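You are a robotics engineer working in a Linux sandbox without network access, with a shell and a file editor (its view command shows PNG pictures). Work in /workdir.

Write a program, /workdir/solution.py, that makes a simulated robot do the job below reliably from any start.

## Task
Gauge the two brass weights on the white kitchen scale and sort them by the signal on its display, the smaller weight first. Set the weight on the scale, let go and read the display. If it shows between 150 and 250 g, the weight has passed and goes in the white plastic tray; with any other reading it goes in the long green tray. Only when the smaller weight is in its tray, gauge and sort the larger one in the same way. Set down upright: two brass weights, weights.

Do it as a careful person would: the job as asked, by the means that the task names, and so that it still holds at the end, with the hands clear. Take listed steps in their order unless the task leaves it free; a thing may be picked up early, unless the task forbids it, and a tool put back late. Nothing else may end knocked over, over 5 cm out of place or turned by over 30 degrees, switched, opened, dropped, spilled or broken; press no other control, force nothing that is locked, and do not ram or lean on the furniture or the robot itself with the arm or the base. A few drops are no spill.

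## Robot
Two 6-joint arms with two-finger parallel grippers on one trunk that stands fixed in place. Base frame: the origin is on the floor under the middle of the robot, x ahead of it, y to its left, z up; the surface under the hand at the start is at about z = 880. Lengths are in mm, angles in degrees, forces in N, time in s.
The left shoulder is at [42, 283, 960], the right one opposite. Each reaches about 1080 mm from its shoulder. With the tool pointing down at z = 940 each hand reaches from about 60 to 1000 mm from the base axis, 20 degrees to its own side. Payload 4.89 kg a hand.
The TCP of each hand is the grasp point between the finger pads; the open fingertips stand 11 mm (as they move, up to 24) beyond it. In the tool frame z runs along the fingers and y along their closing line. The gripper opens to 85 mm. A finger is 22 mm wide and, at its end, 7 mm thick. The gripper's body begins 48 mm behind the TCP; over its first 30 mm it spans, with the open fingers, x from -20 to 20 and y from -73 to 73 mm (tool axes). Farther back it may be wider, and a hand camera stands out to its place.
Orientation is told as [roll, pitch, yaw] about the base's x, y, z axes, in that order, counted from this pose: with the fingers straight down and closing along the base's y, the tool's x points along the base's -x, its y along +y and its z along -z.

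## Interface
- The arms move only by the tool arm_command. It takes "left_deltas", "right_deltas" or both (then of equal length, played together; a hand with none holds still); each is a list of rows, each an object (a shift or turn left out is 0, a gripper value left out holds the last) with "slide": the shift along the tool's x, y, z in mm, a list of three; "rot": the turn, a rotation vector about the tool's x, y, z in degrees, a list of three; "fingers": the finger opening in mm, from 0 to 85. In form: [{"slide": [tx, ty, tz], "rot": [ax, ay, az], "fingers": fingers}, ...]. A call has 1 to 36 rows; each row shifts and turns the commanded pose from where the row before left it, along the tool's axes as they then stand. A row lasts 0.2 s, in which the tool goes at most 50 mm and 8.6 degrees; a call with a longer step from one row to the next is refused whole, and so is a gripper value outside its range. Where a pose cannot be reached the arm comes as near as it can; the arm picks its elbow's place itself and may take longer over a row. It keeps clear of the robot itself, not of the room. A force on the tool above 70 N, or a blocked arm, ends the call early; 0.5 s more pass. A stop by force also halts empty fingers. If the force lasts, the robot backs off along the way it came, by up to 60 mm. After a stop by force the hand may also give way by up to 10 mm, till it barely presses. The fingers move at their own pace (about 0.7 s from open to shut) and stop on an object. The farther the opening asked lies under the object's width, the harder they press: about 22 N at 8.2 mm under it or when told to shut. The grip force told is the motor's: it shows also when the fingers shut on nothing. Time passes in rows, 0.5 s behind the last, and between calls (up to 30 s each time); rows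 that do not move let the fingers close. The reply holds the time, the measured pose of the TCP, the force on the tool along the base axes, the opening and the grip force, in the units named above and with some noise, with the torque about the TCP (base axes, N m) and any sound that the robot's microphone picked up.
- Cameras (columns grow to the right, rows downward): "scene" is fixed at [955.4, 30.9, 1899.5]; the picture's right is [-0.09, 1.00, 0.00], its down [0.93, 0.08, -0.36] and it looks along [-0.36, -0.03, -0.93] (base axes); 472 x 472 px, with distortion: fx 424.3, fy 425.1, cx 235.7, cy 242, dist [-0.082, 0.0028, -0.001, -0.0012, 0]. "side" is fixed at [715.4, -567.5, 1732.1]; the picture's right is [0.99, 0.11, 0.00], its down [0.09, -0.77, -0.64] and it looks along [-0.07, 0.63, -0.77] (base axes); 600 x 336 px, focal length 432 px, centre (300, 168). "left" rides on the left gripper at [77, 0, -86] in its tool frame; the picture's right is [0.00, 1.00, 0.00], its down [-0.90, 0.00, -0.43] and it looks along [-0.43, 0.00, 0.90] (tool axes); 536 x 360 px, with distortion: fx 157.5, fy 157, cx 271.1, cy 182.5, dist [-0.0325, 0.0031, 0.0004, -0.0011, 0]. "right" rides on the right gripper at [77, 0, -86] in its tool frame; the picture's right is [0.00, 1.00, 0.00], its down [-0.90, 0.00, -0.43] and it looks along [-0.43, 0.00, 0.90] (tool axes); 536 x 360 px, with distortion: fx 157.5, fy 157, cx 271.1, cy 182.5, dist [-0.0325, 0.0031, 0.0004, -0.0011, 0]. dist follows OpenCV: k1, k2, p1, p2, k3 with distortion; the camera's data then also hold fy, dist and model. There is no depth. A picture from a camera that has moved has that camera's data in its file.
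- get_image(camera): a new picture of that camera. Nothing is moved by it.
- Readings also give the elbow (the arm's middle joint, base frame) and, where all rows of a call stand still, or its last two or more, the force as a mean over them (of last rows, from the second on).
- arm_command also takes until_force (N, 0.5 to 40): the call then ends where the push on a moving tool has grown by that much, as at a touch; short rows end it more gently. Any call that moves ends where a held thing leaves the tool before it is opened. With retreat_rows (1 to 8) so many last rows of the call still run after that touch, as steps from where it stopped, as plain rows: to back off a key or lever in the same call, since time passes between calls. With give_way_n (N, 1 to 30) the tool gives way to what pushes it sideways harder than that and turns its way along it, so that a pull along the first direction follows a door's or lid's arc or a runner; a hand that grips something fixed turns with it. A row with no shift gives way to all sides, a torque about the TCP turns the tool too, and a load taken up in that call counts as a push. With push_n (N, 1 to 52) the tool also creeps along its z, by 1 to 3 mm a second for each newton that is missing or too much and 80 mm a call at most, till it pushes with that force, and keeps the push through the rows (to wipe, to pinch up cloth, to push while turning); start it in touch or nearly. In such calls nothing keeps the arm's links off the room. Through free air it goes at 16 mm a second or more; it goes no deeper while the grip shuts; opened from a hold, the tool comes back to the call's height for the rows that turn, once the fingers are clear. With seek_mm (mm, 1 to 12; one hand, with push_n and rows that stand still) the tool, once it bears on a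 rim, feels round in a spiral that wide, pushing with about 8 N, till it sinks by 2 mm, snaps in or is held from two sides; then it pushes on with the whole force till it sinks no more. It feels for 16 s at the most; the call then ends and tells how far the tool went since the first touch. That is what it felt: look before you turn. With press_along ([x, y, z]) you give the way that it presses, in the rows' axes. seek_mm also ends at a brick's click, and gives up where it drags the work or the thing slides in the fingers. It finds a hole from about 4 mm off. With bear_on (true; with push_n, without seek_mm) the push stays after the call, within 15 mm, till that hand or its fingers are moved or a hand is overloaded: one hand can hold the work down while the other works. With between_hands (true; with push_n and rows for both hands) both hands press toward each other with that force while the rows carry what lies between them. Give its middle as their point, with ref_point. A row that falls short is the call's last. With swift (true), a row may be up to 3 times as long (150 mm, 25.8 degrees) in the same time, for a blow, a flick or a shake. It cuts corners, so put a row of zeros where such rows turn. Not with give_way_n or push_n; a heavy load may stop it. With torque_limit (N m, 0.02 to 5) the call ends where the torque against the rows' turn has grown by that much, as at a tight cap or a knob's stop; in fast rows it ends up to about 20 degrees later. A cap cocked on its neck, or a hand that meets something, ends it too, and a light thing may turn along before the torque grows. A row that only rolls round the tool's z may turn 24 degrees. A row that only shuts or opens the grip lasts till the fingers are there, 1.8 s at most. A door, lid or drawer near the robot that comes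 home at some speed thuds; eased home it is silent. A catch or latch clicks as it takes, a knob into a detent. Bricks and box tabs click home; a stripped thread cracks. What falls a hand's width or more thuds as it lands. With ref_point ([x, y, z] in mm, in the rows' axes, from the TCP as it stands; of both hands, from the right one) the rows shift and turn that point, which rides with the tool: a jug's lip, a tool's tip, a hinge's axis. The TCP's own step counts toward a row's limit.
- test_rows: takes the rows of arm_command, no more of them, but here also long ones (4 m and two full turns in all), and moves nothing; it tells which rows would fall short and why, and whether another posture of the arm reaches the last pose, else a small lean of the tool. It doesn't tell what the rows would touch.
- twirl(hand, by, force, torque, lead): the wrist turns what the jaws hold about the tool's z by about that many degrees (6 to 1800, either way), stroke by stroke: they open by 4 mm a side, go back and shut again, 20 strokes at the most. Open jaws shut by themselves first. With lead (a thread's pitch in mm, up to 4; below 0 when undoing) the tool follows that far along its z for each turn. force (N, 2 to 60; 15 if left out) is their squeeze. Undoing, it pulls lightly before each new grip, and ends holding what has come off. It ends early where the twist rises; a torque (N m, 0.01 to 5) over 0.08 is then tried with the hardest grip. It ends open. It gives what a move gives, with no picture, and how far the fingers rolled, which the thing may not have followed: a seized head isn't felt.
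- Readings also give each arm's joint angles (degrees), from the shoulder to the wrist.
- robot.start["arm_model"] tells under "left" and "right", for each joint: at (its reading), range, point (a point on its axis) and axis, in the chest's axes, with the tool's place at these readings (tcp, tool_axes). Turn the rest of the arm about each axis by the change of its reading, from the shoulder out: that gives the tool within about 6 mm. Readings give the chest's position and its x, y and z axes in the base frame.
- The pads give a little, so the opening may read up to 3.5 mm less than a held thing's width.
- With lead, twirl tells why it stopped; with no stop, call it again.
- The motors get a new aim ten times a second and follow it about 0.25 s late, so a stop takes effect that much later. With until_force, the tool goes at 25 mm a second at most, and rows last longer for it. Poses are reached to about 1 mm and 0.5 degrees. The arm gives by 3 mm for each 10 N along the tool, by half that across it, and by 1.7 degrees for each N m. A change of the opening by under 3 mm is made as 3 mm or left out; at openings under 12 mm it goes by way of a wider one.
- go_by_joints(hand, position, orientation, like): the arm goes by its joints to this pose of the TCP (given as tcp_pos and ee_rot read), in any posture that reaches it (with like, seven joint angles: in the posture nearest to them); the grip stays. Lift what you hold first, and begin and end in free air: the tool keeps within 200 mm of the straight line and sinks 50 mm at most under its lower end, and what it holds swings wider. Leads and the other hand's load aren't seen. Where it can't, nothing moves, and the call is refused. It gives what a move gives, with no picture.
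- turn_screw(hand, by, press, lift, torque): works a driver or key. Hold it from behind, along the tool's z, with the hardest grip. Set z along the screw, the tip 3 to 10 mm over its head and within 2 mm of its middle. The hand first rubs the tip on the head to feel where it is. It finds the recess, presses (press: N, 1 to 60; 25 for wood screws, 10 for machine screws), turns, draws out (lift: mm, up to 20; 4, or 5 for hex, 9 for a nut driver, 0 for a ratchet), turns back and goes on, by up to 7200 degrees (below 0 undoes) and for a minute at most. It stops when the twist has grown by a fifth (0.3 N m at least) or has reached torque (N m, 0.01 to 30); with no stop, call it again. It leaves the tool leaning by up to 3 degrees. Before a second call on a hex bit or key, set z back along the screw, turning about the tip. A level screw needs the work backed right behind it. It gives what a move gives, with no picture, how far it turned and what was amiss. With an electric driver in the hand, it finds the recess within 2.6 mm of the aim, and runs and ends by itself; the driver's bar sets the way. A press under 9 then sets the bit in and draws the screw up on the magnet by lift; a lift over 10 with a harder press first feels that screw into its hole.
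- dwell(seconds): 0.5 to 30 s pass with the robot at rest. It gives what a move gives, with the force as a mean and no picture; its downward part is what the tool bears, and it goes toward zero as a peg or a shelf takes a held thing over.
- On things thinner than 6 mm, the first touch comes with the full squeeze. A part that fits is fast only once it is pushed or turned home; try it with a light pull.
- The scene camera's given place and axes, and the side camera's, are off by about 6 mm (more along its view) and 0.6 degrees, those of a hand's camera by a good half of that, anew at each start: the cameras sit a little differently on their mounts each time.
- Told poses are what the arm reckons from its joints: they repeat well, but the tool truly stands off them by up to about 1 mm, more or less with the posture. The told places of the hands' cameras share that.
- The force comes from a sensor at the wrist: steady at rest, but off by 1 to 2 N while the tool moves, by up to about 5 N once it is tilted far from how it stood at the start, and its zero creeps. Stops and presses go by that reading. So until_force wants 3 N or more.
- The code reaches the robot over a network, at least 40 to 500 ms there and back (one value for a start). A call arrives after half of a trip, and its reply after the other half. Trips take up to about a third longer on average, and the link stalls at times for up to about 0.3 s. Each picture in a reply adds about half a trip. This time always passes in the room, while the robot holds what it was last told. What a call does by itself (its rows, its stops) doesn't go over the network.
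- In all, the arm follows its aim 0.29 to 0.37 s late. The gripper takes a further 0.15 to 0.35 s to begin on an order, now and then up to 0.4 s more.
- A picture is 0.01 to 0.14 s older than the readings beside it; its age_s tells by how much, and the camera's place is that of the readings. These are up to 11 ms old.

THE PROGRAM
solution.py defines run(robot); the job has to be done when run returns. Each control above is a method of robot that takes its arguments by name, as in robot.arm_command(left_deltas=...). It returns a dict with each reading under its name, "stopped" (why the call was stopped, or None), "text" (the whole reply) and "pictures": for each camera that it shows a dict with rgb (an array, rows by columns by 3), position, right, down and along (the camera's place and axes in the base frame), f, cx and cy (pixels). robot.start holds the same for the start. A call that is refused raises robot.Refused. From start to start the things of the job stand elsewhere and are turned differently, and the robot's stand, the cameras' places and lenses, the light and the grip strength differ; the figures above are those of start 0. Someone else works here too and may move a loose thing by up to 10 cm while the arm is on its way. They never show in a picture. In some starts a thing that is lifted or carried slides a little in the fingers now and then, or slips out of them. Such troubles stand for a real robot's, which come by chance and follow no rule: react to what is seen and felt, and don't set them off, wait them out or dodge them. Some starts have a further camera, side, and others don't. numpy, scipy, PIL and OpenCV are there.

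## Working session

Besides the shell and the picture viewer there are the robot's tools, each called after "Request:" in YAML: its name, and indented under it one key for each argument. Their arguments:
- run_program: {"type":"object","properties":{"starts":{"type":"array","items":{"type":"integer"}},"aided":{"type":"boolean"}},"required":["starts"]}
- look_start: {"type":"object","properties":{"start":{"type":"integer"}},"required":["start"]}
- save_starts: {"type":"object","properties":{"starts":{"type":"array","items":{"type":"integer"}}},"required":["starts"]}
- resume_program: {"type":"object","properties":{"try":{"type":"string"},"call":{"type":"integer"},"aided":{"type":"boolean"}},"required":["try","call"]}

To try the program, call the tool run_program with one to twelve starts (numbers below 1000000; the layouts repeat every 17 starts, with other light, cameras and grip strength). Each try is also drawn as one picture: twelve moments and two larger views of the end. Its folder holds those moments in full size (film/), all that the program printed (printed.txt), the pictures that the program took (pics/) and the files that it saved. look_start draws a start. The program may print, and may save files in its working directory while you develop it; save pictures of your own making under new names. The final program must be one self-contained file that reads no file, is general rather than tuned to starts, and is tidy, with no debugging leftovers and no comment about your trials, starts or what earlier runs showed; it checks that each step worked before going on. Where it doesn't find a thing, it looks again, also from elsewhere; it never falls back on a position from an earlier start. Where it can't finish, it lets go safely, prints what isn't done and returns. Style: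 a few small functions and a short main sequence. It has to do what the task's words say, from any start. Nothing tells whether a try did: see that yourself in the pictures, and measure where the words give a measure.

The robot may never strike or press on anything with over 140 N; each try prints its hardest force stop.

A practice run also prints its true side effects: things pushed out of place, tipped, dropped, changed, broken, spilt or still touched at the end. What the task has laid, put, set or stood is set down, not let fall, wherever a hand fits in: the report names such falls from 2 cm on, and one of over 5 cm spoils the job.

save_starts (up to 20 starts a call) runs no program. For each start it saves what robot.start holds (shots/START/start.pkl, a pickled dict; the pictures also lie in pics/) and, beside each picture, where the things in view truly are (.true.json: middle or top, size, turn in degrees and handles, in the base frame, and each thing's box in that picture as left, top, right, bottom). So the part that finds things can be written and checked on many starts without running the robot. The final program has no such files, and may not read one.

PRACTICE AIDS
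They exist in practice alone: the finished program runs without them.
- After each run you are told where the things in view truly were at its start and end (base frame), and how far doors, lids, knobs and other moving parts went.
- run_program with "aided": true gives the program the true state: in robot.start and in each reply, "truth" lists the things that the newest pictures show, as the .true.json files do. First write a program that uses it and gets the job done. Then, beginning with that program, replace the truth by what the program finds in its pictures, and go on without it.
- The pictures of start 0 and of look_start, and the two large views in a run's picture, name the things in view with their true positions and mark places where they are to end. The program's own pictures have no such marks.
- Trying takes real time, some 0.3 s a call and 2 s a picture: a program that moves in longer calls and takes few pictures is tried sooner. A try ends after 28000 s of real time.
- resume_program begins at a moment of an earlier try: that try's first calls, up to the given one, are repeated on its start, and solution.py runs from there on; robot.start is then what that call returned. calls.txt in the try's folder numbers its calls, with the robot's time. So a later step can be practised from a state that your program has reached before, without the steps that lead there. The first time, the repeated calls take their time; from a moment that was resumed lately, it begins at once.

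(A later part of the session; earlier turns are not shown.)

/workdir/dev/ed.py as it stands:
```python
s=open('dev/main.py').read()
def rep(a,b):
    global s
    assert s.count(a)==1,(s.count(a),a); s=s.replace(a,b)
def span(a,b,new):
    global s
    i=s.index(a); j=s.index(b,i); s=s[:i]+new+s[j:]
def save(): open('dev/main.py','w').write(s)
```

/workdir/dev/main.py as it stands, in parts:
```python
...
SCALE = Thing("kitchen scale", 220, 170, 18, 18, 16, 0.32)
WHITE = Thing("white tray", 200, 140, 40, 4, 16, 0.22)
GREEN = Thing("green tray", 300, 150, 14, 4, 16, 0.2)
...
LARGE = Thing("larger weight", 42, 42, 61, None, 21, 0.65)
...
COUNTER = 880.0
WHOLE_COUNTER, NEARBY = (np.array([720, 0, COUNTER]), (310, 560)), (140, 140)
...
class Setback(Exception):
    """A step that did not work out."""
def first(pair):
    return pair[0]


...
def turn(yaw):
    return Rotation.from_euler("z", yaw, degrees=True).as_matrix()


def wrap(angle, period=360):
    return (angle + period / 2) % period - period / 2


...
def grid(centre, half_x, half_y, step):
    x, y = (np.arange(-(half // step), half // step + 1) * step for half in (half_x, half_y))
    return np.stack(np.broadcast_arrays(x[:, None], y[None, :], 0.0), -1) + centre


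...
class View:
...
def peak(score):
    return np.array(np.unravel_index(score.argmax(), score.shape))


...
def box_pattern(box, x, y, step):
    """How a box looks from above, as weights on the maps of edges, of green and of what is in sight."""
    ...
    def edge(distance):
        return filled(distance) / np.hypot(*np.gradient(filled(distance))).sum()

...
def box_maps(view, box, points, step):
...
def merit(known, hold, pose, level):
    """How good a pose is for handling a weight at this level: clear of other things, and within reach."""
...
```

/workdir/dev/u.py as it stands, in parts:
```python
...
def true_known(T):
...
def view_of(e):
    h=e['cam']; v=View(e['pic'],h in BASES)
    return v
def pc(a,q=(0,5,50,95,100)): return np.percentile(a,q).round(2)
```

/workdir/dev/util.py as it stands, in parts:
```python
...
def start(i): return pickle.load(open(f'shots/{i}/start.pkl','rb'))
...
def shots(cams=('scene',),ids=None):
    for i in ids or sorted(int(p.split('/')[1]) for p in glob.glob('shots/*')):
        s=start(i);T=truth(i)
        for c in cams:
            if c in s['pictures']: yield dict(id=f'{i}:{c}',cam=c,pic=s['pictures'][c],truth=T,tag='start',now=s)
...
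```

```bash
cd /workdir && sed -n 292,420p dev/main.py; cat dev/u.py; nproc
```

```text
def read_sign(view, scale, offset, pitch):
    """The score and the name of the sign that fits best at this offset from the middle of the display."""
    font = np.float32([["#+.".index(dot) for dot in row] for row in FONT.split()])
    font = cv2.GaussianBlur(cv2.resize(font, None, fx=3, fy=3), (0, 0), 1.2)
    points = grid([-PANEL_X, offset, SCALE.height], 0.8 * pitch + 3.5, 0.5 * pitch + 3.5, pitch / 30)
    patch = view.sample(view.grey, scale.at + points @ turn(scale.yaw + 180).T)
    return max((cv2.matchTemplate(patch, glyph, cv2.TM_CCOEFF_NORMED).max(), sign)
               for glyph, sign in zip(np.hsplit(font, len(SIGNS)), SIGNS))


def read_display(view, scale):
    """The grams on the display, or None unless all signs are plain. The text is centred and shrunk to fit."""
    readings = [(0.75, None)]
    for digits in range(1, 5):
        pitch = min(12.2, 52 / (digits + 1.6))
        offsets = (np.append(np.arange(digits), digits + 0.55) - (digits + 0.6) / 2) * pitch
        scores, signs = zip(*(read_sign(view, scale, offset, pitch) for offset in offsets))
        if re.fullmatch(r"(0|-?[1-9]\d*)g", "".join(signs)):
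            readings.append((min(scores), int("".join(signs[:-1]))))
    return max(readings, key=first)[1]


# The robot

class Cell:
    """The robot with its newest readings, and the places where the things were last seen."""

    def __init__(self, robot):
        self.robot, self.readings, self.known = robot, robot.start, {}
        self.mount_errors = {hand: [] for hand in BASES}

    def pose(self, hand):
        _, pitch, yaw = self.readings[f"{hand}_ee_rot"]
        return Pose(np.array(self.readings[f"{hand}_tcp_pos"], float), yaw, -pitch)

    def axes(self, hand):
        roll, pitch, yaw = self.readings[f"{hand}_ee_rot"]
        return tool_axes(yaw, -pitch, roll)

    def opening(self, hand):
        return self.readings[f"{hand}_grip_width"]

    def holds(self, hand):
        return self.opening(hand) > 8 and self.readings[f"{hand}_finger_force"] > 5

    def load(self, hand):
        """Rests for a moment, and tells the downward force on the hand."""
        self.readings = self.robot.dwell(seconds=1)
        return -self.readings[f"{hand}_wrist_force"][2]

    def command(self, hand, rows, **guard):
        self.readings = self.robot.arm_command(**{f"{hand}_deltas": rows}, **guard)
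        return not self.readings["stopped"]

    def grip(self, hand, opening):
        if abs(self.opening(hand) - opening) > 3:
            self.command(hand, [{"fingers": opening}])

    def move(self, hand, goal, step=45, **guard):
        """Moves a hand straight to a pose; tells whether it got there without being stopped."""
        for _ in range(4):
            here = self.pose(hand)
            way, swing = goal.at - here.at, np.subtract(goal[1:], here[1:])
            if np.linalg.norm(way) < 2 and np.linalg.norm(swing) < 1.5:
                return True
            count = int(max(np.linalg.norm(way) / step, np.linalg.norm(swing) / 7)) + 1
            axes = [self.axes(hand)] + [tool_axes(*(here[1:] + swing * (k + 1) / count)) for k in range(count)]
            rows = [{"slide": (way / count @ old).tolist(),
                     "rot": Rotation.from_matrix(old.T @ new).as_rotvec(degrees=True).tolist()}
                    for old, new in zip(axes, axes[1:])]
            if not self.command(hand, rows[:36], **guard):
                return False
        return np.linalg.norm(goal.at - self.pose(hand).at) < 5

    def view(self, camera):
        view = View(self.robot.get_image(camera=camera)["pictures"][camera], camera in BASES)
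        if camera in BASES and self.opening(camera) > OPEN - 3:
            error = mount_error(view, self.pose(camera).at, self.axes(camera), self.opening(camera))
            self.mount_errors[camera] += [] if error is None else [error]
        if self.mount_errors.get(camera):
            view.eye += self.axes(camera) @ np.median(self.mount_errors[camera], 0)
        return view


def fly(cell, hand, goal, opening=OPEN):
    """Takes an empty hand up, across and down to a pose."""
    cell.move(hand, raised(cell.pose(hand), TRAVEL_LEVEL))
    cell.grip(hand, opening)
    if not (cell.move(hand, raised(goal, TRAVEL_LEVEL)) and cell.move(hand, goal)):
        raise Setback(f"the {hand} hand did not get to its place")


def withdraw(cell, but=None):
    for hand in RESTS:
        if hand != but:
            fly(cell, hand, RESTS[hand])


def travel(cell, hand, goal, opening=OPEN):
    withdraw(cell, but=hand)
    fly(cell, hand, goal, opening)


# Planning

def span(hand, *points):
    return max(np.linalg.norm((point - BASES[hand])[:2]) for point in points)


def bearing(hand, point):
    return np.degrees(np.arctan2(*(point - BASES[hand])[1::-1]))


def nearest_hand(*points):
    return min(BASES, key=lambda hand: span(hand, *points))


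def lean(distance):
    """The tilt that lets a hand work this far from its arm's base."""
    return float(np.clip((distance - EASY_REACH) / 4.2, 0, 30))


def vantages(hand, point):
    """Two poses that look down on a point from either side, which tells a standing weight from a lying one."""
    distance, yaw, outward = min(span(hand, point), 920), bearing(hand, point), np.sign(BASES[hand][1])
    return [Pose(BASES[hand] + turn(yaw) @ [distance, outward * aside, LOOK_LEVEL], yaw, max(lean(distance + 30), 12))
            for aside in (-70, 30)]

import sys,time; sys.path.insert(0,'dev')
from util import *
from main import *
import main
from multiprocessing import Pool
cv2.setNumThreads(1)
NAME={SMALL:'two hundred gram weight',LARGE:'five hundred gram weight'}
def true_known(T):
    K={}
    if 'kitchen scale pan top' in T:
        t=T['kitchen scale pan top']; yaw=t['yaw']+90; K[SCALE]=Place(np.array([*t['top'][:2],880.])-turn(yaw)[:,0]*18,yaw,1,False)
    for b,n in((WHITE,'tablet tub top'),(GREEN,'sponge dish top')):
        if n in T: K[b]=Place(np.array([*T[n]['top'][:2],880.]),T[n]['yaw'],1,False)
    for w,n in NAME.items():
        if n in T: K[w]=Place(np.array([*T[n]['centre'][:2],T[n]['foot_top_z'][0]]),0,1,T[n]['tilt']>45)
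    return K
def view_of(e):
    h=e['cam']; v=View(e['pic'],h in BASES)
    return v
def pc(a,q=(0,5,50,95,100)): return np.percentile(a,q).round(2)
2
```

```bash
cd /workdir && cp dev/main.py dev/main_v2.py && cat > dev/t_scene.py <<'E'
import sys; sys.path.insert(0,'dev')
from u import *
import collections
def both(views, box, centre, reach, true, step=2.5):
    size = np.hypot(box.length, box.width) / 2 + 20
    points = grid([*centre[:2], COUNTER + box.height], reach[0] + size, reach[1] + size, step)
    maps = np.mean([box_maps(view, box, points, step) for view in views], 0)
    patch = grid(np.zeros(3), size, size, step); h=len(patch)//2; P=points[h:-h,h:-h]; d=np.linalg.norm((P-true.at)[...,:2],axis=-1)
    t,f=0,(0,)
    for yaw in np.arange(-180 if box is SCALE else 0, 180, 5):
        local = patch @ turn(yaw)
        score = sum(map(correlate, maps, box_pattern(box, local[..., 0], local[..., 1], step)))
        near=(d<40)&(abs(wrap(yaw-true.yaw,360 if box is SCALE else 180))<12)
        if near.any(): t=max(t,score[near].max())
        sc=np.where(near,-1,score); k=tuple(peak(sc)); f=max(f,(sc.max(),round(d[k]),yaw))
    return t,f
def job(e):
    K=true_known(e['truth'])
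    if WHITE not in K: return None
    return (e['id'],*both([view_of(e)],WHITE,*WHOLE_COUNTER,K[WHITE]))
with Pool() as P: R=[r for r in P.map(job,list(shots())) if r]
print(len(R),'true',pc([r[1] for r in R],(0,5,10,25,50,100)),'false',pc([r[2][0] for r in R],(50,90,95,100)))
for r in sorted(R,key=lambda r:r[1]-r[2][0])[:10]: print(r[0],round(float(r[1]),2),np.round(r[2],2))
E
time python3 dev/t_scene.py
python3 - <<'E'
import sys; sys.path.insert(0,'dev')
import ed
ed.rep("edge(rim + 6)","edge(rim + 7.5)"); ed.save()
E
time python3 dev/t_scene.py
```

```text
77 true [0.   0.16 0.3  0.44 0.5  0.67] false [0.14 0.21 0.22 0.26]
39:scene 0.0 [1.00e-01 4.39e+02 9.00e+01]
74:scene 0.01 [7.00e-02 8.15e+02 9.00e+01]
27:scene 0.09 [1.30e-01 2.69e+02 1.75e+02]
72:scene 0.11 [6.00e-02 2.68e+02 1.35e+02]
55:scene 0.21 [1.4e-01 3.0e+01 1.7e+02]
23:scene 0.18 [1.0e-01 2.2e+02 0.0e+00]
40:scene 0.23 [1.30e-01 3.61e+02 0.00e+00]
4:scene 0.36 [  0.2  36.  165. ]
73:scene 0.36 [2.00e-01 4.34e+02 0.00e+00]
61:scene 0.26 [1.00e-01 2.92e+02 9.00e+01]
77 true [0.   0.14 0.25 0.37 0.47 0.64] false [0.15 0.21 0.23 0.28]
39:scene 0.02 [1.20e-01 4.39e+02 9.00e+01]
74:scene 0.0 [8.00e-02 8.15e+02 9.00e+01]
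27:scene 0.11 [1.40e-01 2.69e+02 1.75e+02]
23:scene 0.08 [9.00e-02 3.14e+02 1.75e+02]
55:scene 0.17 [  0.17  30.   170.  ]
40:scene 0.21 [1.30e-01 3.61e+02 0.00e+00]
72:scene 0.15 [6.00e-02 3.82e+02 1.35e+02]
4:scene 0.34 [  0.23  36.   165.  ]
43:scene 0.25 [1.30e-01 7.18e+02 0.00e+00]
61:scene 0.25 [1.20e-01 2.89e+02 9.00e+01]
real	0m16.419s
user	0m30.365s
sys	0m0.544s

real	0m15.685s
user	0m29.397s
sys	0m0.384s
```

```bash
cd /workdir && time python3 dev/t_tub.py "[(6,2,.35,.025,3,2.5,.7),(6.8,2,.35,.025,3,2.5,.7),(7,2,.35,.025,3,2.5,.7),(7.5,2,.35,.025,3,2.5,.7)]"; sed -i 's/edge(rim + 7.5)/edge(rim + 7)/' dev/main.py; python3 dev/t_scene.py
```

```text
105
(6, 2, 0.35, 0.025, 3, 2.5, 0.7) | scene T [0.44 0.75 0.88] F [0.53 0.61] | find T [0.4  0.64 0.78] F [0.46 0.64] | bring T [0.38 0.47 0.56] F [0.41 0.51]
(6.8, 2, 0.35, 0.025, 3, 2.5, 0.7) | scene T [0.43 0.76 0.89] F [0.53 0.64] | find T [0.52 0.67 0.81] F [0.48 0.67] | bring T [0.46 0.5  0.58] F [0.4  0.53]
(7, 2, 0.35, 0.025, 3, 2.5, 0.7) | scene T [0.43 0.76 0.89] F [0.54 0.64] | find T [0.55 0.68 0.83] F [0.48 0.68] | bring T [0.46 0.51 0.59] F [0.4  0.53]
(7.5, 2, 0.35, 0.025, 3, 2.5, 0.7) | scene T [0.41 0.75 0.87] F [0.54 0.65] | find T [0.6  0.72 0.85] F [0.48 0.69] | bring T [0.44 0.51 0.59] F [0.4  0.52]
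77 true [0.   0.15 0.28 0.4  0.49 0.66] false [0.15 0.21 0.23 0.28]
39:scene 0.02 [1.20e-01 4.39e+02 9.00e+01]
74:scene 0.0 [8.00e-02 8.15e+02 9.00e+01]
27:scene 0.1 [1.40e-01 2.69e+02 1.75e+02]
23:scene 0.12 [1.00e-01 3.14e+02 1.75e+02]
55:scene 0.19 [  0.17  30.   170.  ]
40:scene 0.22 [1.30e-01 3.61e+02 0.00e+00]
72:scene 0.15 [6.00e-02 3.82e+02 1.35e+02]
4:scene 0.35 [  0.22  36.   165.  ]
61:scene 0.26 [1.10e-01 2.89e+02 9.00e+01]
43:scene 0.3 [1.20e-01 7.18e+02 0.00e+00]
real	0m13.148s
user	0m23.067s
sys	0m0.681s
```

```bash
cd /workdir && time python3 dev/t_false.py; cat dev/stat.py; python3 dev/stat.py 018; python3 dev/stat.py 019
```

```text
('clue', 'kitchen scale') 12 true [0.17 0.19 0.36 0.55 0.55] false [0.14 0.15 0.19 0.31 0.36]
     ('016_start5', 9) 0.55 [   0.36  175.   -180.  ]
     ('016_start5', 8) 0.54 [   0.27  175.   -180.  ]
     ('016_start5', 10) 0.0 [ 2.10e-01  2.20e+02 -1.45e+02]
('clue', 'white tray') 12 true [0.   0.05 0.23 0.42 0.47] false [0.09 0.1  0.15 0.22 0.23]
     ('016_start5', 6) 0.37 [ 0.23 25.   95.  ]
     ('016_start5', 7) 0.47 [  0.22 190.    95.  ]
     ('016_start5', 8) 0.36 [ 0.19 38.   95.  ]
('clue', 'green tray') 12 true [0.17 0.18 0.28 0.44 0.45] false [0.2  0.2  0.27 0.38 0.39]
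     ('016_start5', 12) 0.45 [  0.39  26.   155.  ]
     ('016_start5', 11) 0.36 [  0.38  30.   155.  ]
     ('016_start5', 10) 0.29 [  0.36  30.   155.  ]
import sys,re,glob,collections,numpy as np
S=collections.defaultdict(list)
for d in [d for p in sys.argv[1:] for d in glob.glob(f'runs/{p}*')]:
    try: L=open(d+'/trace.txt').read().split('\n')
    except FileNotFoundError: continue
    for l in L:
        if ' pic ' in l: tag=l.split()[-1]
        m=re.search(r'see (\w+) (\w+) \w+ \[.*?\] \S+ (\S+) (LYING)? ?err (\[.*?\]) (\S+)',l)
        if m:
            e=eval(m[5]); n=np.hypot(*e[:2]); S[tag,m[1],m[2],'ok' if n<30 else 'FALSE'].append((float(m[3]),n))
for k in sorted(S):
    a=np.array(S[k]); print(*k,len(a),'score',np.percentile(a[:,0],[0,10,50,100]).round(2),'err',np.percentile(a[:,1],[50,100]).round())
bring box green ok 6 score [0.22 0.24 0.28 0.35] err [ 6. 10.]
bring box kitchen ok 13 score [0.39 0.43 0.56 0.58] err [0. 3.]
bring box white ok 6 score [0.21 0.22 0.27 0.33] err [3. 6.]
clues box white ok 1 score [0.34 0.34 0.34 0.34] err [4. 4.]
drift drift larger ok 24 score [0.75 0.81 0.93 0.97] err [1. 3.]
drift drift smaller ok 31 score [0.16 0.83 0.9  0.96] err [ 1. 24.]
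find box green ok 14 score [0.39 0.41 0.44 0.51] err [6. 6.]
find box kitchen ok 39 score [0.18 0.33 0.52 0.58] err [2. 5.]
find box white ok 20 score [0.18 0.2  0.26 0.41] err [6. 8.]
find weight larger FALSE 4 score [0.12 0.17 0.31 0.36] err [343. 588.]
find weight larger ok 27 score [0.77 0.8  0.88 0.93] err [1. 4.]
find weight smaller FALSE 5 score [0.11 0.12 0.3  0.4 ] err [574. 718.]
find weight smaller ok 30 score [0.8  0.85 0.89 0.92] err [1. 2.]
gauge box kitchen ok 25 score [0.45 0.47 0.55 0.62] err [0. 2.]
gauge weight larger ok 16 score [0.86 0.87 0.92 0.96] err [0. 5.]
gauge weight smaller FALSE 1 score [0.44 0.44 0.44 0.44] err [291. 291.]
gauge weight smaller ok 13 score [0.86 0.88 0.93 0.95] err [1. 4.]
overview box green ok 13 score [0.22 0.22 0.47 0.59] err [ 6. 24.]
overview box kitchen ok 13 score [0.42 0.43 0.55 0.57] err [10. 21.]
overview box white FALSE 3 score [0.06 0.06 0.06 0.06] err [418. 418.]
overview box white ok 10 score [0.36 0.37 0.52 0.66] err [12. 20.]
overview weight larger ok 26 score [0.71 0.73 0.84 0.89] err [11. 26.]
overview weight smaller ok 26 score [0.76 0.76 0.88 0.92] err [10. 21.]
bring box green ok 8 score [0.31 0.34 0.38 0.42] err [ 6. 14.]
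bring box kitchen ok 11 score [0.47 0.49 0.55 0.59] err [1. 2.]
bring box white FALSE 1 score [0.1 0.1 0.1 0.1] err [39. 39.]
bring box white ok 8 score [0.11 0.18 0.26 0.31] err [3. 7.]
drift drift larger ok 21 score [0.51 0.77 0.93 0.96] err [ 2. 29.]
drift drift smaller ok 22 score [0.78 0.86 0.91 0.95] err [2. 4.]
find box green ok 14 score [0.38 0.39 0.41 0.5 ] err [4. 9.]
find box kitchen ok 32 score [0.24 0.46 0.52 0.58] err [1. 3.]
find box white ok 13 score [0.14 0.2  0.24 0.42] err [4. 7.]
find weight larger ok 24 score [0.78 0.8  0.87 0.93] err [1. 3.]
find weight smaller FALSE 6 score [0.15 0.18 0.28 0.46] err [593. 727.]
find weight smaller ok 25 score [0.72 0.8  0.89 0.91] err [1. 2.]
gauge box kitchen ok 21 score [0.51 0.51 0.55 0.58] err [0. 1.]
gauge weight larger ok 17 score [0.86 0.88 0.91 0.96] err [1. 4.]
gauge weight smaller ok 11 score [0.81 0.89 0.92 0.94] err [1. 3.]
overview box green ok 10 score [0.45 0.48 0.54 0.56] err [13. 16.]
overview box kitchen ok 10 score [0.43 0.44 0.48 0.52] err [ 6. 12.]
overview box white ok 10 score [0.38 0.4  0.56 0.69] err [ 6. 11.]
overview weight larger ok 20 score [0.76 0.76 0.86 0.92] err [10. 18.]
overview weight smaller ok 18 score [0.78 0.79 0.88 0.91] err [9. 9.]
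real	0m13.254s
user	0m17.199s
sys	0m0.753s
```

```bash
cd /workdir && sed -i 's/WHITE = Thing("white tray", 200, 140, 40, 4, 16, 0.22)/WHITE = Thing("white tray", 200, 140, 40, 4, 16, 0.24)/' dev/main.py && grep -n 'rim + 7\|^WHITE' dev/main.py && cat dev/main.py dev/wrap.py dev/top.py > solution.py && python3 -c "import solution"
```

```text
20:WHITE = Thing("white tray", 200, 140, 40, 4, 16, 0.24)
216:        edges, green = edge(rim + 7) - 0.35 * edge(rim - 2), -0.5 * band(-99, rim, -14)
```

Request:
run_program:
  starts: [3,5,0,9]
  aided: true

```text
start 3: the program crashed; ended at 14 s after 9 calls; force stops 1, the hardest at 75 N; side effects: tablet tub is still touched; picture: runs/020_start3/film.png
truly, at the start (base frame, mm): two hundred gram weight middle [556.0, 309.0, 903.0], turned 48.0 degrees; kitchen scale pan top [671.0, 20.0, 898.0], turned -90.0 degrees; tablet tub top [675.0, 255.0, 884.0], turned 95.0 degrees; five hundred gram weight middle [552.0, -124.0, 911.0], turned -155.0 degrees; sponge dish top [908.0, 60.0, 884.0], turned -90.0 degrees; kitchen scale tare button middle [567.0, -35.0, 899.0], slid to -0.0 (shut 0.0, open 2.0); tablet tub middle [675.0, 255.0, 900.0], turned 95.0 degrees; kitchen scale middle [653.0, 20.0, 889.0], turned -90.0 degrees
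truly, at the end (base frame, mm): two hundred gram weight middle [556.0, 309.0, 903.0], turned 48.0 degrees; kitchen scale pan top [671.0, 20.0, 898.0], turned -90.0 degrees; tablet tub top [683.0, 254.0, 884.0], turned 93.0 degrees; five hundred gram weight middle [552.0, -124.0, 911.0], turned -155.0 degrees; sponge dish top [908.0, 60.0, 884.0], turned -90.0 degrees; tablet tub middle [683.0, 254.0, 900.0], turned 93.0 degrees; dishwasher power button middle [476.0, 326.0, 795.0], slid to -0.0 (shut 0.0, open 3.0); kitchen scale middle [653.0, 20.0, 889.0], turned -90.0 degrees; kitchen scale tare button middle [567.0, -35.0, 899.0], slid to -0.0 (shut 0.0, open 2.0); tasting spoon middle [968.0, 323.0, 1027.0], turned 160.0 degrees; sponge dish middle [908.0, 60.0, 887.0], turned -90.0 degrees; utensil crock middle [1003.0, 310.0, 962.0], turned -105.0 degrees; pastry spatula middle [993.0, 273.0, 1022.0], turned -110.0 degrees
truly, parts that move: kitchen scale tare button slides from 0 (shut) to 2 (open) mm: -0 at the start, -0 to -0 on the way, -0 at the end; dishwasher power button slides from 0 (shut) to 3 (open) mm: -0 at the start, -0 to -0 on the way, -0 at the end
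Traceback (most recent call last):
  File "solution.py", line 790, in run
    try: _run(_spy)
         ~~~~^^^^^^
  File "solution.py", line 818, in _run
    if k in _LAY and robot.start['time_s'] < 1: _lay(robot, *_LAY[k])
                                                ~~~~^^^^^^^^^^^^^^^^^
  File "solution.py", line 804, in _lay
    travel(cell, h, g, weight.width + 30); cell.grip(h, 0); cell.move(h, raised(g, 1010), 15); cell.move(h, raised(lay.grasp, 1010), 25)
    ~~~~~~^^^^^^^^^^^^^^^^^^^^^^^^^^^^^^^
  File "solution.py", line 393, in travel
    fly(cell, hand, goal, opening)
    ~~~^^^^^^^^^^^^^^^^^^^^^^^^^^^
  File "solution.py", line 382, in fly
    raise Setback(f"the {hand} hand did not get to its place")
<run_path>.Setback: the left hand did not get to its place

start 5: the program ran to its end; ended at 316 s after 178 calls; force stops 0; side effects: none; picture: runs/020_start5/film.png
truly, at the start (base frame, mm): two hundred gram weight middle [470.0, 198.0, 903.0], turned 116.0 degrees; kitchen scale pan top [623.0, -30.0, 898.0], turned -90.0 degrees; tablet tub top [653.0, 241.0, 884.0], turned -82.0 degrees; five hundred gram weight middle [480.0, -309.0, 911.0], turned 103.0 degrees; sponge dish top [908.0, -190.0, 884.0], turned 158.0 degrees; tablet tub middle [653.0, 241.0, 900.0], turned -82.0 degrees; kitchen scale tare button middle [519.0, -85.0, 899.0], slid to -0.0 (shut 0.0, open 2.0); kitchen scale middle [605.0, -30.0, 889.0], turned -90.0 degrees; tasting spoon middle [920.0, 273.0, 1027.0], turned 160.0 degrees; pastry spatula middle [945.0, 223.0, 1022.0], turned -110.0 degrees
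truly, at the end (base frame, mm): two hundred gram weight middle [649.0, 234.0, 907.0], turned 164.0 degrees; kitchen scale pan top [623.0, -30.0, 898.0], turned -90.0 degrees; tablet tub top [652.0, 240.0, 884.0], turned -82.0 degrees; five hundred gram weight middle [909.0, -189.0, 915.0], turned 99.0 degrees; sponge dish top [908.0, -190.0, 884.0], turned 158.0 degrees; dishwasher power button middle [426.0, 276.0, 795.0], slid to -0.0 (shut 0.0, open 3.0); tablet tub middle [652.0, 240.0, 900.0], turned -82.0 degrees; kitchen scale tare button middle [519.0, -85.0, 899.0], slid to -0.0 (shut 0.0, open 2.0)
truly, parts that move: kitchen scale tare button slides from 0 (shut) to 2 (open) mm: -0 at the start, -0 to -0 on the way, -0 at the end; dishwasher door turns from 0 (shut) to 89 (open) degrees: -0 at the start, -0 to -0 on the way, -0 at the end; soap dispenser pump slides from 0 (shut) to 13 (open) mm: -0 at the start, -0 to -0 on the way, -0 at the end; dishwasher start button slides from 0 (shut) to 3 (open) mm: -0 at the start, -0 to -0 on the way, -0 at the end; dishwasher power button slides from 0 (shut) to 3 (open) mm: -0 at the start, -0 to -0 on the way, -0 at the end
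The smaller weight read 200 g and stands in the white tray.
The larger weight read 500 g and stands in the green tray.

start 0: the program ran to its end; ended at 354 s after 200 calls; force stops 0; side effects: none; picture: runs/020_start0/film.png
truly, at the start (base frame, mm): two hundred gram weight middle [576.0, 70.0, 903.0], turned 168.0 degrees; kitchen scale pan top [688.0, -66.0, 898.0], turned -90.0 degrees; tablet tub top [737.0, 233.0, 884.0], turned -9.0 degrees; five hundred gram weight middle [545.0, -237.0, 911.0], turned 84.0 degrees; sponge dish top [925.0, -26.0, 884.0], turned -90.0 degrees; kitchen scale tare button middle [584.0, -121.0, 899.0], slid to -0.0 (shut 0.0, open 2.0); kitchen scale middle [670.0, -66.0, 889.0], turned -90.0 degrees; tablet tub middle [737.0, 233.0, 900.0], turned -9.0 degrees
truly, at the end (base frame, mm): two hundred gram weight middle [737.0, 230.0, 907.0], turned 167.0 degrees; kitchen scale pan top [688.0, -66.0, 898.0], turned -90.0 degrees; tablet tub top [737.0, 233.0, 884.0], turned -9.0 degrees; five hundred gram weight middle [925.0, -23.0, 915.0], turned 75.0 degrees; sponge dish top [925.0, -26.0, 884.0], turned -90.0 degrees; dishwasher power button middle [426.0, 276.0, 795.0], slid to -0.0 (shut 0.0, open 3.0); kitchen scale tare button middle [584.0, -121.0, 899.0], slid to -0.0 (shut 0.0, open 2.0)
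truly, parts that move: kitchen scale tare button slides from 0 (shut) to 2 (open) mm: -0 at the start, -0 to -0 on the way, -0 at the end; soap dispenser pump slides from 0 (shut) to 13 (open) mm: -0 at the start, -0 to -0 on the way, -0 at the end; dishwasher power button slides from 0 (shut) to 3 (open) mm: -0 at the start, -0 to -0 on the way, -0 at the end
The smaller weight read 200 g and stands in the white tray.
The larger weight read 500 g and stands in the green tray.

start 9: the program ran to its end; ended at 338 s after 193 calls; force stops 0; side effects: none; picture: runs/020_start9/film.png
truly, at the start (base frame, mm): two hundred gram weight middle [484.0, 48.0, 903.0], turned -138.0 degrees; kitchen scale pan top [653.0, -30.0, 898.0], turned -90.0 degrees; tablet tub top [660.0, 170.0, 884.0], turned -169.0 degrees; five hundred gram weight middle [492.0, -260.0, 911.0], turned 2.0 degrees; sponge dish top [890.0, 10.0, 884.0], turned -90.0 degrees; tablet tub middle [660.0, 170.0, 900.0], turned -169.0 degrees; kitchen scale tare button middle [549.0, -85.0, 899.0], slid to -0.0 (shut 0.0, open 2.0); kitchen scale middle [635.0, -30.0, 889.0], turned -90.0 degrees; dishwasher power button middle [426.0, 276.0, 795.0], slid to -0.0 (shut 0.0, open 3.0); tasting spoon middle [950.0, 273.0, 1027.0], turned 160.0 degrees
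truly, at the end (base frame, mm): two hundred gram weight middle [658.0, 167.0, 907.0], turned -118.0 degrees; kitchen scale pan top [653.0, -30.0, 898.0], turned -90.0 degrees; tablet tub top [660.0, 170.0, 884.0], turned -169.0 degrees; five hundred gram weight middle [896.0, 13.0, 915.0], turned 11.0 degrees; sponge dish top [890.0, 10.0, 884.0], turned -90.0 degrees; dishwasher power button middle [426.0, 276.0, 795.0], slid to -0.0 (shut 0.0, open 3.0); kitchen scale tare button middle [549.0, -85.0, 899.0], slid to -0.0 (shut 0.0, open 2.0); tablet tub middle [660.0, 170.0, 900.0], turned -169.0 degrees
truly, parts that move: kitchen scale tare button slides from 0 (shut) to 2 (open) mm: -0 at the start, -0 to -0 on the way, -0 at the end; dishwasher power button slides from 0 (shut) to 3 (open) mm: -0 at the start, -0 to -0 on the way, -0 at the end; soap dispenser pump slides from 0 (shut) to 13 (open) mm: -0 at the start, -0 to -0 on the way, -0 at the end; dishwasher start button slides from 0 (shut) to 3 (open) mm: -0 at the start, -0 to -0 on the way, -0 at the end; dishwasher door turns from 0 (shut) to 89 (open) degrees: -0 at the start, -0 to -0 on the way, -0 at the end
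The smaller weight read 200 g and stands in the white tray.
The larger weight read 500 g and stands in the green tray.
```

```bash
cd /workdir && for s in 5 0 9; do echo == $s; grep -E 'LAID|LYING|Setback' runs/020_start$s/trace.txt | head -12; done; python3 dev/stat.py 020 | grep white
```

```text
== 5
56 LAID smaller weight [636.0, 183.0, 884.0] 45 swing 90
101   see weight smaller weight [637.0, 181.0, 884.0] 55 0.70 LYING err [-1.0, 1.0, 3.0] True
107   see weight smaller weight [637.0, 180.0, 884.0] 45 0.75 LYING err [-1.0, 0.0, 3.0] True
111   see weight smaller weight [637.0, 180.0, 884.0] 45 0.76 LYING err [-1.0, 0.0, 3.0] True
119   see drift smaller weight [639.0, 181.0, 884.0] 45 0.81 LYING err [1.0, 1.0, 3.0] True
124   see drift smaller weight [641.0, 182.0, 884.0] 45 0.81 LYING err [3.0, 2.0, 3.0] True
== 0
60 LAID larger weight [960.0, 34.0, 884.0] 85 swing 90
60   see weight larger weight [946.0, 35.0, 884.0] 85 0.71 LYING err [-8.0, 0.0, 8.0] True
60   see weight larger weight [946.0, 35.0, 884.0] 85 0.71 LYING err [-8.0, 0.0, 8.0] True
195   see weight larger weight [954.0, 35.0, 884.0] 85 0.71 LYING err [0.0, 0.0, 8.0] True
199   see drift larger weight [952.0, 36.0, 884.0] 85 0.76 LYING err [-2.0, 1.0, 8.0] True
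204   see drift larger weight [954.0, 35.0, 884.0] 85 0.75 LYING err [0.0, 0.0, 8.0] True
241   see weight larger weight [690.0, -61.0, 898.0] 155 0.83 LYING err [0.0, 0.0, 9.0] True
247   see weight larger weight [691.0, -60.0, 898.0] 145 0.83 LYING err [1.0, 1.0, 9.0] True
254   see drift larger weight [692.0, -60.0, 898.0] 145 0.85 LYING err [2.0, 1.0, 9.0] True
258   see drift larger weight [689.0, -59.0, 898.0] 145 0.88 LYING err [-1.0, 2.0, 9.0] True
== 9
51 LAID larger weight [615.0, -155.0, 880.0] 10 swing 180
51   see weight larger weight [614.0, -164.0, 880.0] 5 0.75 LYING err [0.0, -9.0, 7.0] True
51   see weight larger weight [614.0, -164.0, 880.0] 5 0.75 LYING err [0.0, -9.0, 7.0] True
122   see weight larger weight [614.0, -154.0, 880.0] 5 0.83 LYING err [-0.0, 1.0, 7.0] True
128   see weight larger weight [613.0, -154.0, 880.0] 5 0.83 LYING err [-1.0, 1.0, 7.0] True
133   see weight larger weight [613.0, -152.0, 880.0] 15 0.80 LYING err [-1.0, 3.0, 7.0] True
144   see weight larger weight [613.0, -154.0, 880.0] 5 0.78 LYING err [-1.0, 1.0, 7.0] True
192   see weight larger weight [613.0, -155.0, 880.0] 5 0.83 LYING err [-1.0, 0.0, 7.0] True
199   see drift larger weight [614.0, -154.0, 880.0] 5 0.84 LYING err [0.0, 1.0, 7.0] True
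203   see drift larger weight [614.0, -153.0, 880.0] 5 0.82 LYING err [0.0, 2.0, 7.0] True
231   see weight larger weight [653.0, -34.0, 898.0] -175 0.85 LYING err [0.0, -2.0, 8.0] True
236   see weight larger weight [653.0, -34.0, 898.0] -175 0.85 LYING err [0.0, -2.0, 8.0] True
bring box white ok 3 score [0.25 0.27 0.34 0.35] err [3. 4.]
find box white ok 8 score [0.3  0.31 0.44 0.48] err [5. 6.]
overview box white ok 7 score [0.47 0.48 0.52 0.57] err [ 9. 12.]
```

```bash
cd /workdir && python3 - <<'E'
import sys; sys.path.insert(0,'dev')
import ed
ed.rep('''def first(pair):
    return pair[0]


''','')
ed.rep("from itertools import product\n","from itertools import product\nfrom operator import itemgetter\n")
ed.rep("return max(readings, key=first)[1]","return max(readings, key=itemgetter(0))[1]")
ed.rep("return max(options, key=first)[1]","return max(options, key=itemgetter(0))[1]")
ed.rep("""    return max(((merit(known, hold, hold.grasp, place.at[2]) - cost, hold) for hold, cost in holds), key=first)[1]
""","""    options = [(merit(known, hold, hold.grasp, place.at[2]) - cost, hold) for hold, cost in holds]
    return max(options, key=itemgetter(0))[1]
""")
ed.save()
E
grep -n 'first' dev/main.py; awk 'length>120{print FILENAME": "FNR": "length}' dev/main.py; python3 -m pyflakes dev/main.py 2>&1 | head
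python3 - <<'E'
import sys; sys.path.insert(0,'dev')
from u import *
import collections
Z=collections.defaultdict(list)
for e in shots():
    for k,p in true_known(e['truth']).items(): Z[k.name].append(p.at)
    for n,t in e['truth'].items():
        if 'top' in t: Z[n].append(t['top'])
for k,v in Z.items(): v=np.array(v); print(k,len(v),v.min(0).round(),v.max(0).round())
E
cat > dev/top2.py <<'E'

# ---- test: give-up paths ----
_run0, _sd0 = _run, set_down
def _run(robot):
    global read_display, set_down
    if abs(robot.start['left_tcp_pos'][0] - 533.1) < 2: read_display = lambda *a: None
    else:
        def set_down(cell, hold, release):
            if hold.weight is LARGE: raise Setback('forced')
            return _sd0(cell, hold, release)
    _run0(robot)
E
cat dev/main.py dev/wrap.py dev/top2.py > solution.py && python3 -c "import solution"
```

```text
659:    """Sets a weight down in a box and sees that it stands there. One that lies is first stood up on the scale."""
python3.13: No module named pyflakes
kitchen scale 77 [ 605. -225.  880.] [720.  69. 880.]
white tray 77 [569.  23. 880.] [829. 276. 880.]
green tray 77 [ 849. -193.  880.] [986.  60. 880.]
smaller weight 77 [470. -65. 880.] [621. 375. 880.]
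larger weight 77 [ 480. -423.  880.] [647. -86. 880.]
kitchen scale pan top 77 [ 623. -225.  898.] [738.  69. 898.]
tablet tub top 77 [569.  23. 884.] [829. 276. 884.]
sponge dish top 77 [ 849. -193.  884.] [986.  60. 884.]
```

Request:
run_program:
  starts: [2,8]
  aided: true

```text
start 2: the program ran to its end; ended at 224 s after 172 calls; force stops 0; side effects: none; picture: runs/021_start2/film.png
truly, at the start (base frame, mm): two hundred gram weight middle [578.0, 375.0, 903.0], turned -41.0 degrees; kitchen scale pan top [738.0, 69.0, 898.0], turned -90.0 degrees; tablet tub top [749.0, 243.0, 884.0], turned -2.0 degrees; five hundred gram weight middle [573.0, -86.0, 911.0], turned -161.0 degrees; sponge dish top [986.0, 51.0, 884.0], turned 86.0 degrees; tablet tub middle [749.0, 243.0, 900.0], turned -2.0 degrees; kitchen scale tare button middle [634.0, 14.0, 899.0], slid to -0.0 (shut 0.0, open 2.0); kitchen scale middle [720.0, 69.0, 889.0], turned -90.0 degrees
truly, at the end (base frame, mm): two hundred gram weight middle [741.0, 70.0, 921.0], turned -62.0 degrees; kitchen scale pan top [738.0, 69.0, 898.0], turned -90.0 degrees; tablet tub top [749.0, 243.0, 884.0], turned -2.0 degrees; five hundred gram weight middle [573.0, -86.0, 911.0], turned -161.0 degrees; sponge dish top [986.0, 51.0, 884.0], turned 86.0 degrees; dishwasher power button middle [476.0, 326.0, 795.0], slid to -0.0 (shut 0.0, open 3.0)
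truly, parts that move: kitchen scale tare button slides from 0 (shut) to 2 (open) mm: -0 at the start, -0 to -0 on the way, -0 at the end; soap dispenser pump slides from 0 (shut) to 13 (open) mm: -0 at the start, -0 to -0 on the way, -0 at the end; dishwasher power button slides from 0 (shut) to 3 (open) mm: -0 at the start, -0 to -0 on the way, -0 at the end; dishwasher start button slides from 0 (shut) to 3 (open) mm: -0 at the start, -0 to -0 on the way, -0 at the end; dishwasher door turns from 0 (shut) to 89 (open) degrees: -0 at the start, -0 to -0 on the way, -0 at the end
Setback: the smaller weight is no longer where it was.
Not done: sorting the smaller weight and sorting the larger weight; the display could not be read with the smaller weight alone on the scale.

start 8: the program ran to its end; ended at 254 s after 125 calls; force stops 0; side effects: weight tipped; picture: runs/021_start8/film.png
truly, at the start (base frame, mm): two hundred gram weight middle [565.0, 72.0, 903.0], turned -136.0 degrees; kitchen scale pan top [738.0, -86.0, 898.0], turned -90.0 degrees; tablet tub top [710.0, 246.0, 884.0], turned 51.0 degrees; five hundred gram weight middle [581.0, -264.0, 911.0], turned 75.0 degrees; sponge dish top [980.0, -84.0, 884.0], turned -98.0 degrees; kitchen scale tare button middle [634.0, -141.0, 899.0], slid to -0.0 (shut 0.0, open 2.0); tablet tub middle [710.0, 246.0, 900.0], turned 51.0 degrees; kitchen scale middle [720.0, -86.0, 889.0], turned -90.0 degrees
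truly, at the end (base frame, mm): two hundred gram weight middle [707.0, 244.0, 907.0], turned -129.0 degrees; kitchen scale pan top [738.0, -86.0, 898.0], turned -90.0 degrees; tablet tub top [710.0, 246.0, 884.0], turned 51.0 degrees; five hundred gram weight middle [596.0, -280.0, 901.0], turned 155.0 degrees; sponge dish top [980.0, -84.0, 884.0], turned -98.0 degrees; dishwasher power button middle [476.0, 276.0, 795.0], slid to -0.0 (shut 0.0, open 3.0); kitchen scale tare button middle [634.0, -141.0, 899.0], slid to -0.0 (shut 0.0, open 2.0); tablet tub middle [710.0, 246.0, 900.0], turned 51.0 degrees
truly, parts that move: kitchen scale tare button slides from 0 (shut) to 2 (open) mm: -0 at the start, -0 to -0 on the way, -0 at the end; soap dispenser pump slides from 0 (shut) to 13 (open) mm: -0 at the start, -0 to -0 on the way, -0 at the end; dishwasher start button slides from 0 (shut) to 3 (open) mm: -0 at the start, -0 to -0 on the way, -0 at the end; dishwasher door turns from 0 (shut) to 89 (open) degrees: -0 at the start, -0 to -0 on the way, -0 at the end; dishwasher power button slides from 0 (shut) to 3 (open) mm: -0 at the start, -0 to -0 on the way, -0 at the end
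The smaller weight read 200 g and stands in the white tray.
Setback: the larger weight slipped out of the fingers.
Setback: forced.
Not done: sorting the larger weight; forced.
```

```bash
cd /workdir && tail -60 runs/021_start8/trace.txt | cut -c1-190
```

```text
160 pic 21 left find
162 arm left 3 [712.9, 274.6, 1050.9] [-0.1, -11.9, -15.0] F [-1.1, -0.5, 0.5] w 85.3 0.2 
162 pic 22 left find
162   see box white tray [705.0, 245.0, 880.0] 50.0 0.43  err [-5.0, -1.0, 0.0] -1.0
162   see weight smaller weight [707.0, 244.0, 884.0] 0 0.90  err [0.0, 0.0, 0.0] False
166 arm left 9 [380.2, 400.6, 1148.5] [0.1, -0.6, -0.2] F [-0.2, -0.3, 0.0] w 85.3 0.0 
169 arm right 7 [570.1, -199.0, 1049.4] [0.2, -11.7, 16.1] F [-0.3, 0.4, 1.1] w 85.3 0.0 
169 pic 23 right find
171 arm right 3 [598.2, -296.7, 1050.7] [-0.3, -12.1, 16.3] F [-0.4, 0.9, 0.8] w 85.3 0.1 
171 pic 24 right find
171   see weight larger weight [580.0, -264.0, 880.0] 0 0.90  err [-1.0, 0.0, 0.0] False
175 arm right 1 [598.2, -296.5, 1050.6] [0.0, -12.3, 16.2] F [-0.6, 1.2, 0.6] w 66.2 0.0 
176 arm right 2 [579.7, -264.2, 1010.0] [-0.2, -0.2, 16.7] F [0.1, 0.9, 1.3] w 66.2 0.0 
178 arm right 1 [580.4, -264.2, 976.7] [-0.2, 0.5, 16.7] F [0.2, 1.0, 1.1] w 66.2 0.0 
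178 pic 25 right drift
178   see drift larger weight [579.0, -265.0, 880.0] 0 0.93  err [-2.0, -1.0, 0.0] False
182 arm right 14 [579.1, -263.8, 909.1] [0.3, -0.5, 16.7] F [-0.1, 0.3, 0.8] w 66.2 0.0 
182 pic 26 right drift
182   see drift larger weight [578.0, -265.0, 880.0] 0 0.95  err [-3.0, -1.0, 0.0] False
185 arm right 1 [579.1, -263.9, 908.9] [0.2, -0.5, 16.7] F [0.7, 0.8, 1.0] w 41.8 36.6 
187 arm right 5 [578.5, -264.2, 972.2] [0.3, -0.5, 16.7] F [0.1, 0.8, -4.5] w 41.8 36.5 
189 arm right 10 [658.9, -174.0, 972.4] [-0.2, 0.0, 21.2] F [-0.1, -0.2, 1.0] w 5.0 1.6 stopped in row 6 (right hand): the held thing left the tool; the commanded pose is now the measured on
191 dwell [(-0.7, 85.3), (0.8, 0.0)]
192 arm right 1 [659.1, -173.9, 1010.4] [-0.1, -0.2, 21.2] F [-0.6, 0.1, -0.1] w 0.0 30.0 
194 arm right 1 [659.1, -173.8, 1010.4] [-0.1, -0.1, 21.2] F [-0.5, 0.8, -0.2] w 85.0 0.0 
196 arm right 2 [632.6, -108.6, 1049.6] [-0.1, -11.9, 22.3] F [0.1, 1.2, 0.0] w 85.0 0.0 
196 pic 27 right find
198 arm right 3 [670.7, -203.0, 1049.7] [0.1, -11.9, 22.3] F [0.0, 1.6, 0.3] w 85.0 0.0 
198 pic 28 right find
198   see box kitchen scale [718.0, -88.0, 880.0] 0.0 0.50  err [-2.0, -2.0, 0.0] 0.0
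198   see weight larger weight [592.0, -278.0, 880.0] -115 0.86 LYING err [-1.0, 1.0, 5.0] True
202 arm right 1 [670.8, -202.8, 1049.7] [0.0, -11.9, 22.3] F [-0.3, 1.4, 0.1] w 65.9 0.0 
204 arm right 7 [591.9, -278.0, 1009.7] [0.1, -30.4, 65.0] F [-0.3, 1.9, -0.3] w 65.9 0.1 
206 arm right 1 [590.9, -278.5, 976.3] [0.1, -29.8, 64.9] F [-0.2, 1.4, 0.1] w 65.9 0.1 
206 pic 29 right drift
206   see drift larger weight [591.0, -280.0, 880.0] -115 0.91 LYING err [-2.0, -1.0, 5.0] True
210 arm right 14 [592.0, -280.9, 909.9] [-0.2, -29.8, 65.1] F [-0.3, 1.6, 0.3] w 65.9 0.1 
210 pic 30 right drift
210   see drift larger weight [590.0, -282.0, 880.0] -115 0.87 LYING err [-3.0, -3.0, 5.0] True
213 arm right 1 [591.8, -281.0, 910.1] [-0.4, -29.8, 65.2] F [-0.2, 2.5, 0.2] w 41.8 36.6 
215 arm right 5 [591.9, -280.9, 974.5] [0.2, -29.7, 65.4] F [0.7, 1.7, -5.8] w 41.8 35.8 
218 arm right 10 [739.3, -93.9, 975.3] [0.1, -30.0, 25.4] F [-0.1, 1.1, -5.6] w 41.8 35.9 
218 pic 31 right bring
218   see box kitchen scale [720.0, -85.0, 880.0] 0.0 0.09  err [0.0, 1.0, 0.0] 0.0
221 arm right 2 [739.6, -94.1, 1004.2] [0.1, -30.0, 25.4] F [0.6, 2.2, -5.4] w 41.8 36.1 
221 pic 32 right bring
221   see box kitchen scale [608.0, 52.0, 880.0] -130.0 0.07  err [-112.0, 138.0, 0.0] -130.0
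224 arm right 3 [739.2, -94.3, 1044.5] [0.0, -30.0, 25.4] F [0.2, 1.6, -5.8] w 41.8 36.3 
224 pic 33 right bring
224   see box kitchen scale [622.0, -228.0, 880.0] 177.5 0.06  err [-98.0, -142.0, 0.0] 177.5
224 pic 34 right bring
224   see box kitchen scale [622.0, -228.0, 880.0] 177.5 0.06  err [-98.0, -142.0, 0.0] 177.5
232 arm right 18 [738.9, -92.9, 975.0] [0.6, 54.9, -59.5] F [-0.6, 0.6, -5.6] w 41.8 35.9 
237 arm right 22 [591.1, -280.0, 974.8] [0.1, -29.9, 64.9] F [0.1, 2.6, -5.3] w 41.8 36.1 
244 arm right 30 [591.4, -279.6, 910.1] [0.1, -29.9, 64.8] F [0.4, 1.7, -2.9] w 41.8 35.6 stopped in row 29 (right hand): the force on the tool changed by as much as was asked; the commanded
245 arm right 1 [591.2, -280.0, 910.1] [0.1, -29.9, 64.8] F [0.5, 3.3, -0.3] w 41.8 35.9 
247 arm right 1 [591.2, -279.9, 910.2] [0.1, -29.9, 64.8] F [0.1, 1.2, 0.1] w 65.5 0.1 
249 arm right 3 [590.4, -279.8, 1008.8] [0.1, -29.8, 64.8] F [0.3, 2.2, 0.2] w 65.5 0.1 
251 arm right 1 [590.6, -279.7, 1008.8] [0.2, -29.9, 64.8] F [0.0, 2.4, -0.3] w 85.3 0.0 
254 arm right 11 [379.6, -399.2, 1149.2] [-0.2, -0.7, -0.2] F [0.3, 1.0, 0.4] w 85.3 0.1 
```

View /workdir/runs/021_start8/film.png

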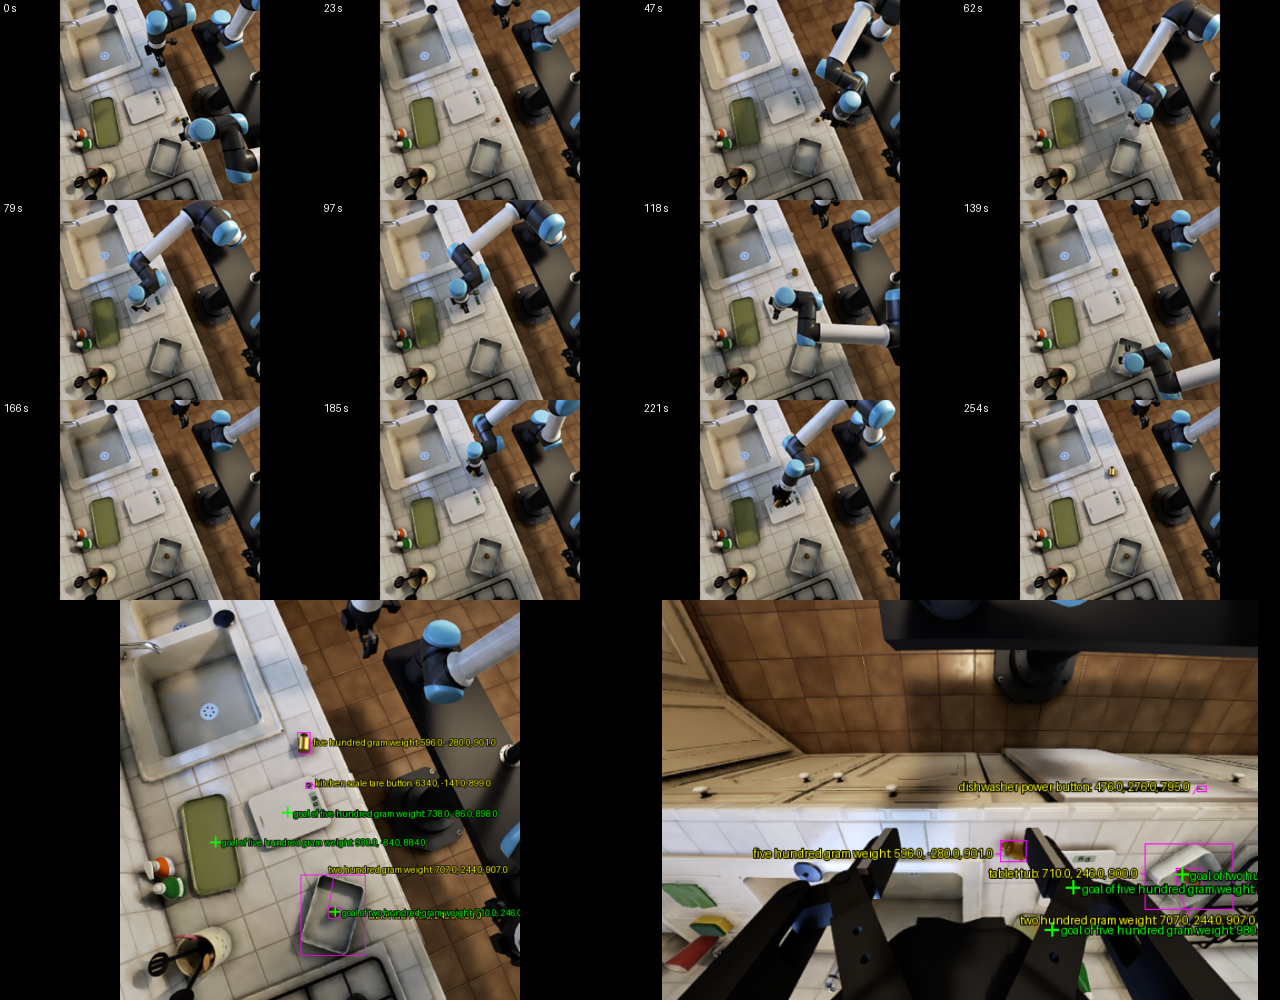

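```bash
cd /workdir && cat dev/show.py; python3 dev/show.py runs/021_start8 31 32 33 28
```

```text
import sys; sys.path.insert(0,'dev')
from util import *
L=pickle.load(open(f'runs/{sys.argv[1]}/log.pkl','rb')); ks=list(map(int,sys.argv[2:]))
sheet([label(L[k]['pic']['rgb'],f"{k} {L[k]['cam']} {L[k]['tag']}") for k in ks],2 if len(ks)<5 else 3,'dev/m1.png')Traceback (most recent call last):
  File "/workdir/dev/show.py", line 3, in <module>
    L=pickle.load(open(f'runs/{sys.argv[1]}/log.pkl','rb')); ks=list(map(int,sys.argv[2:]))
                  ~~~~^^^^^^^^^^^^^^^^^^^^^^^^^^^^^^^^^^^^
FileNotFoundError: [Errno 2] No such file or directory: 'runs/runs/021_start8/log.pkl'
```

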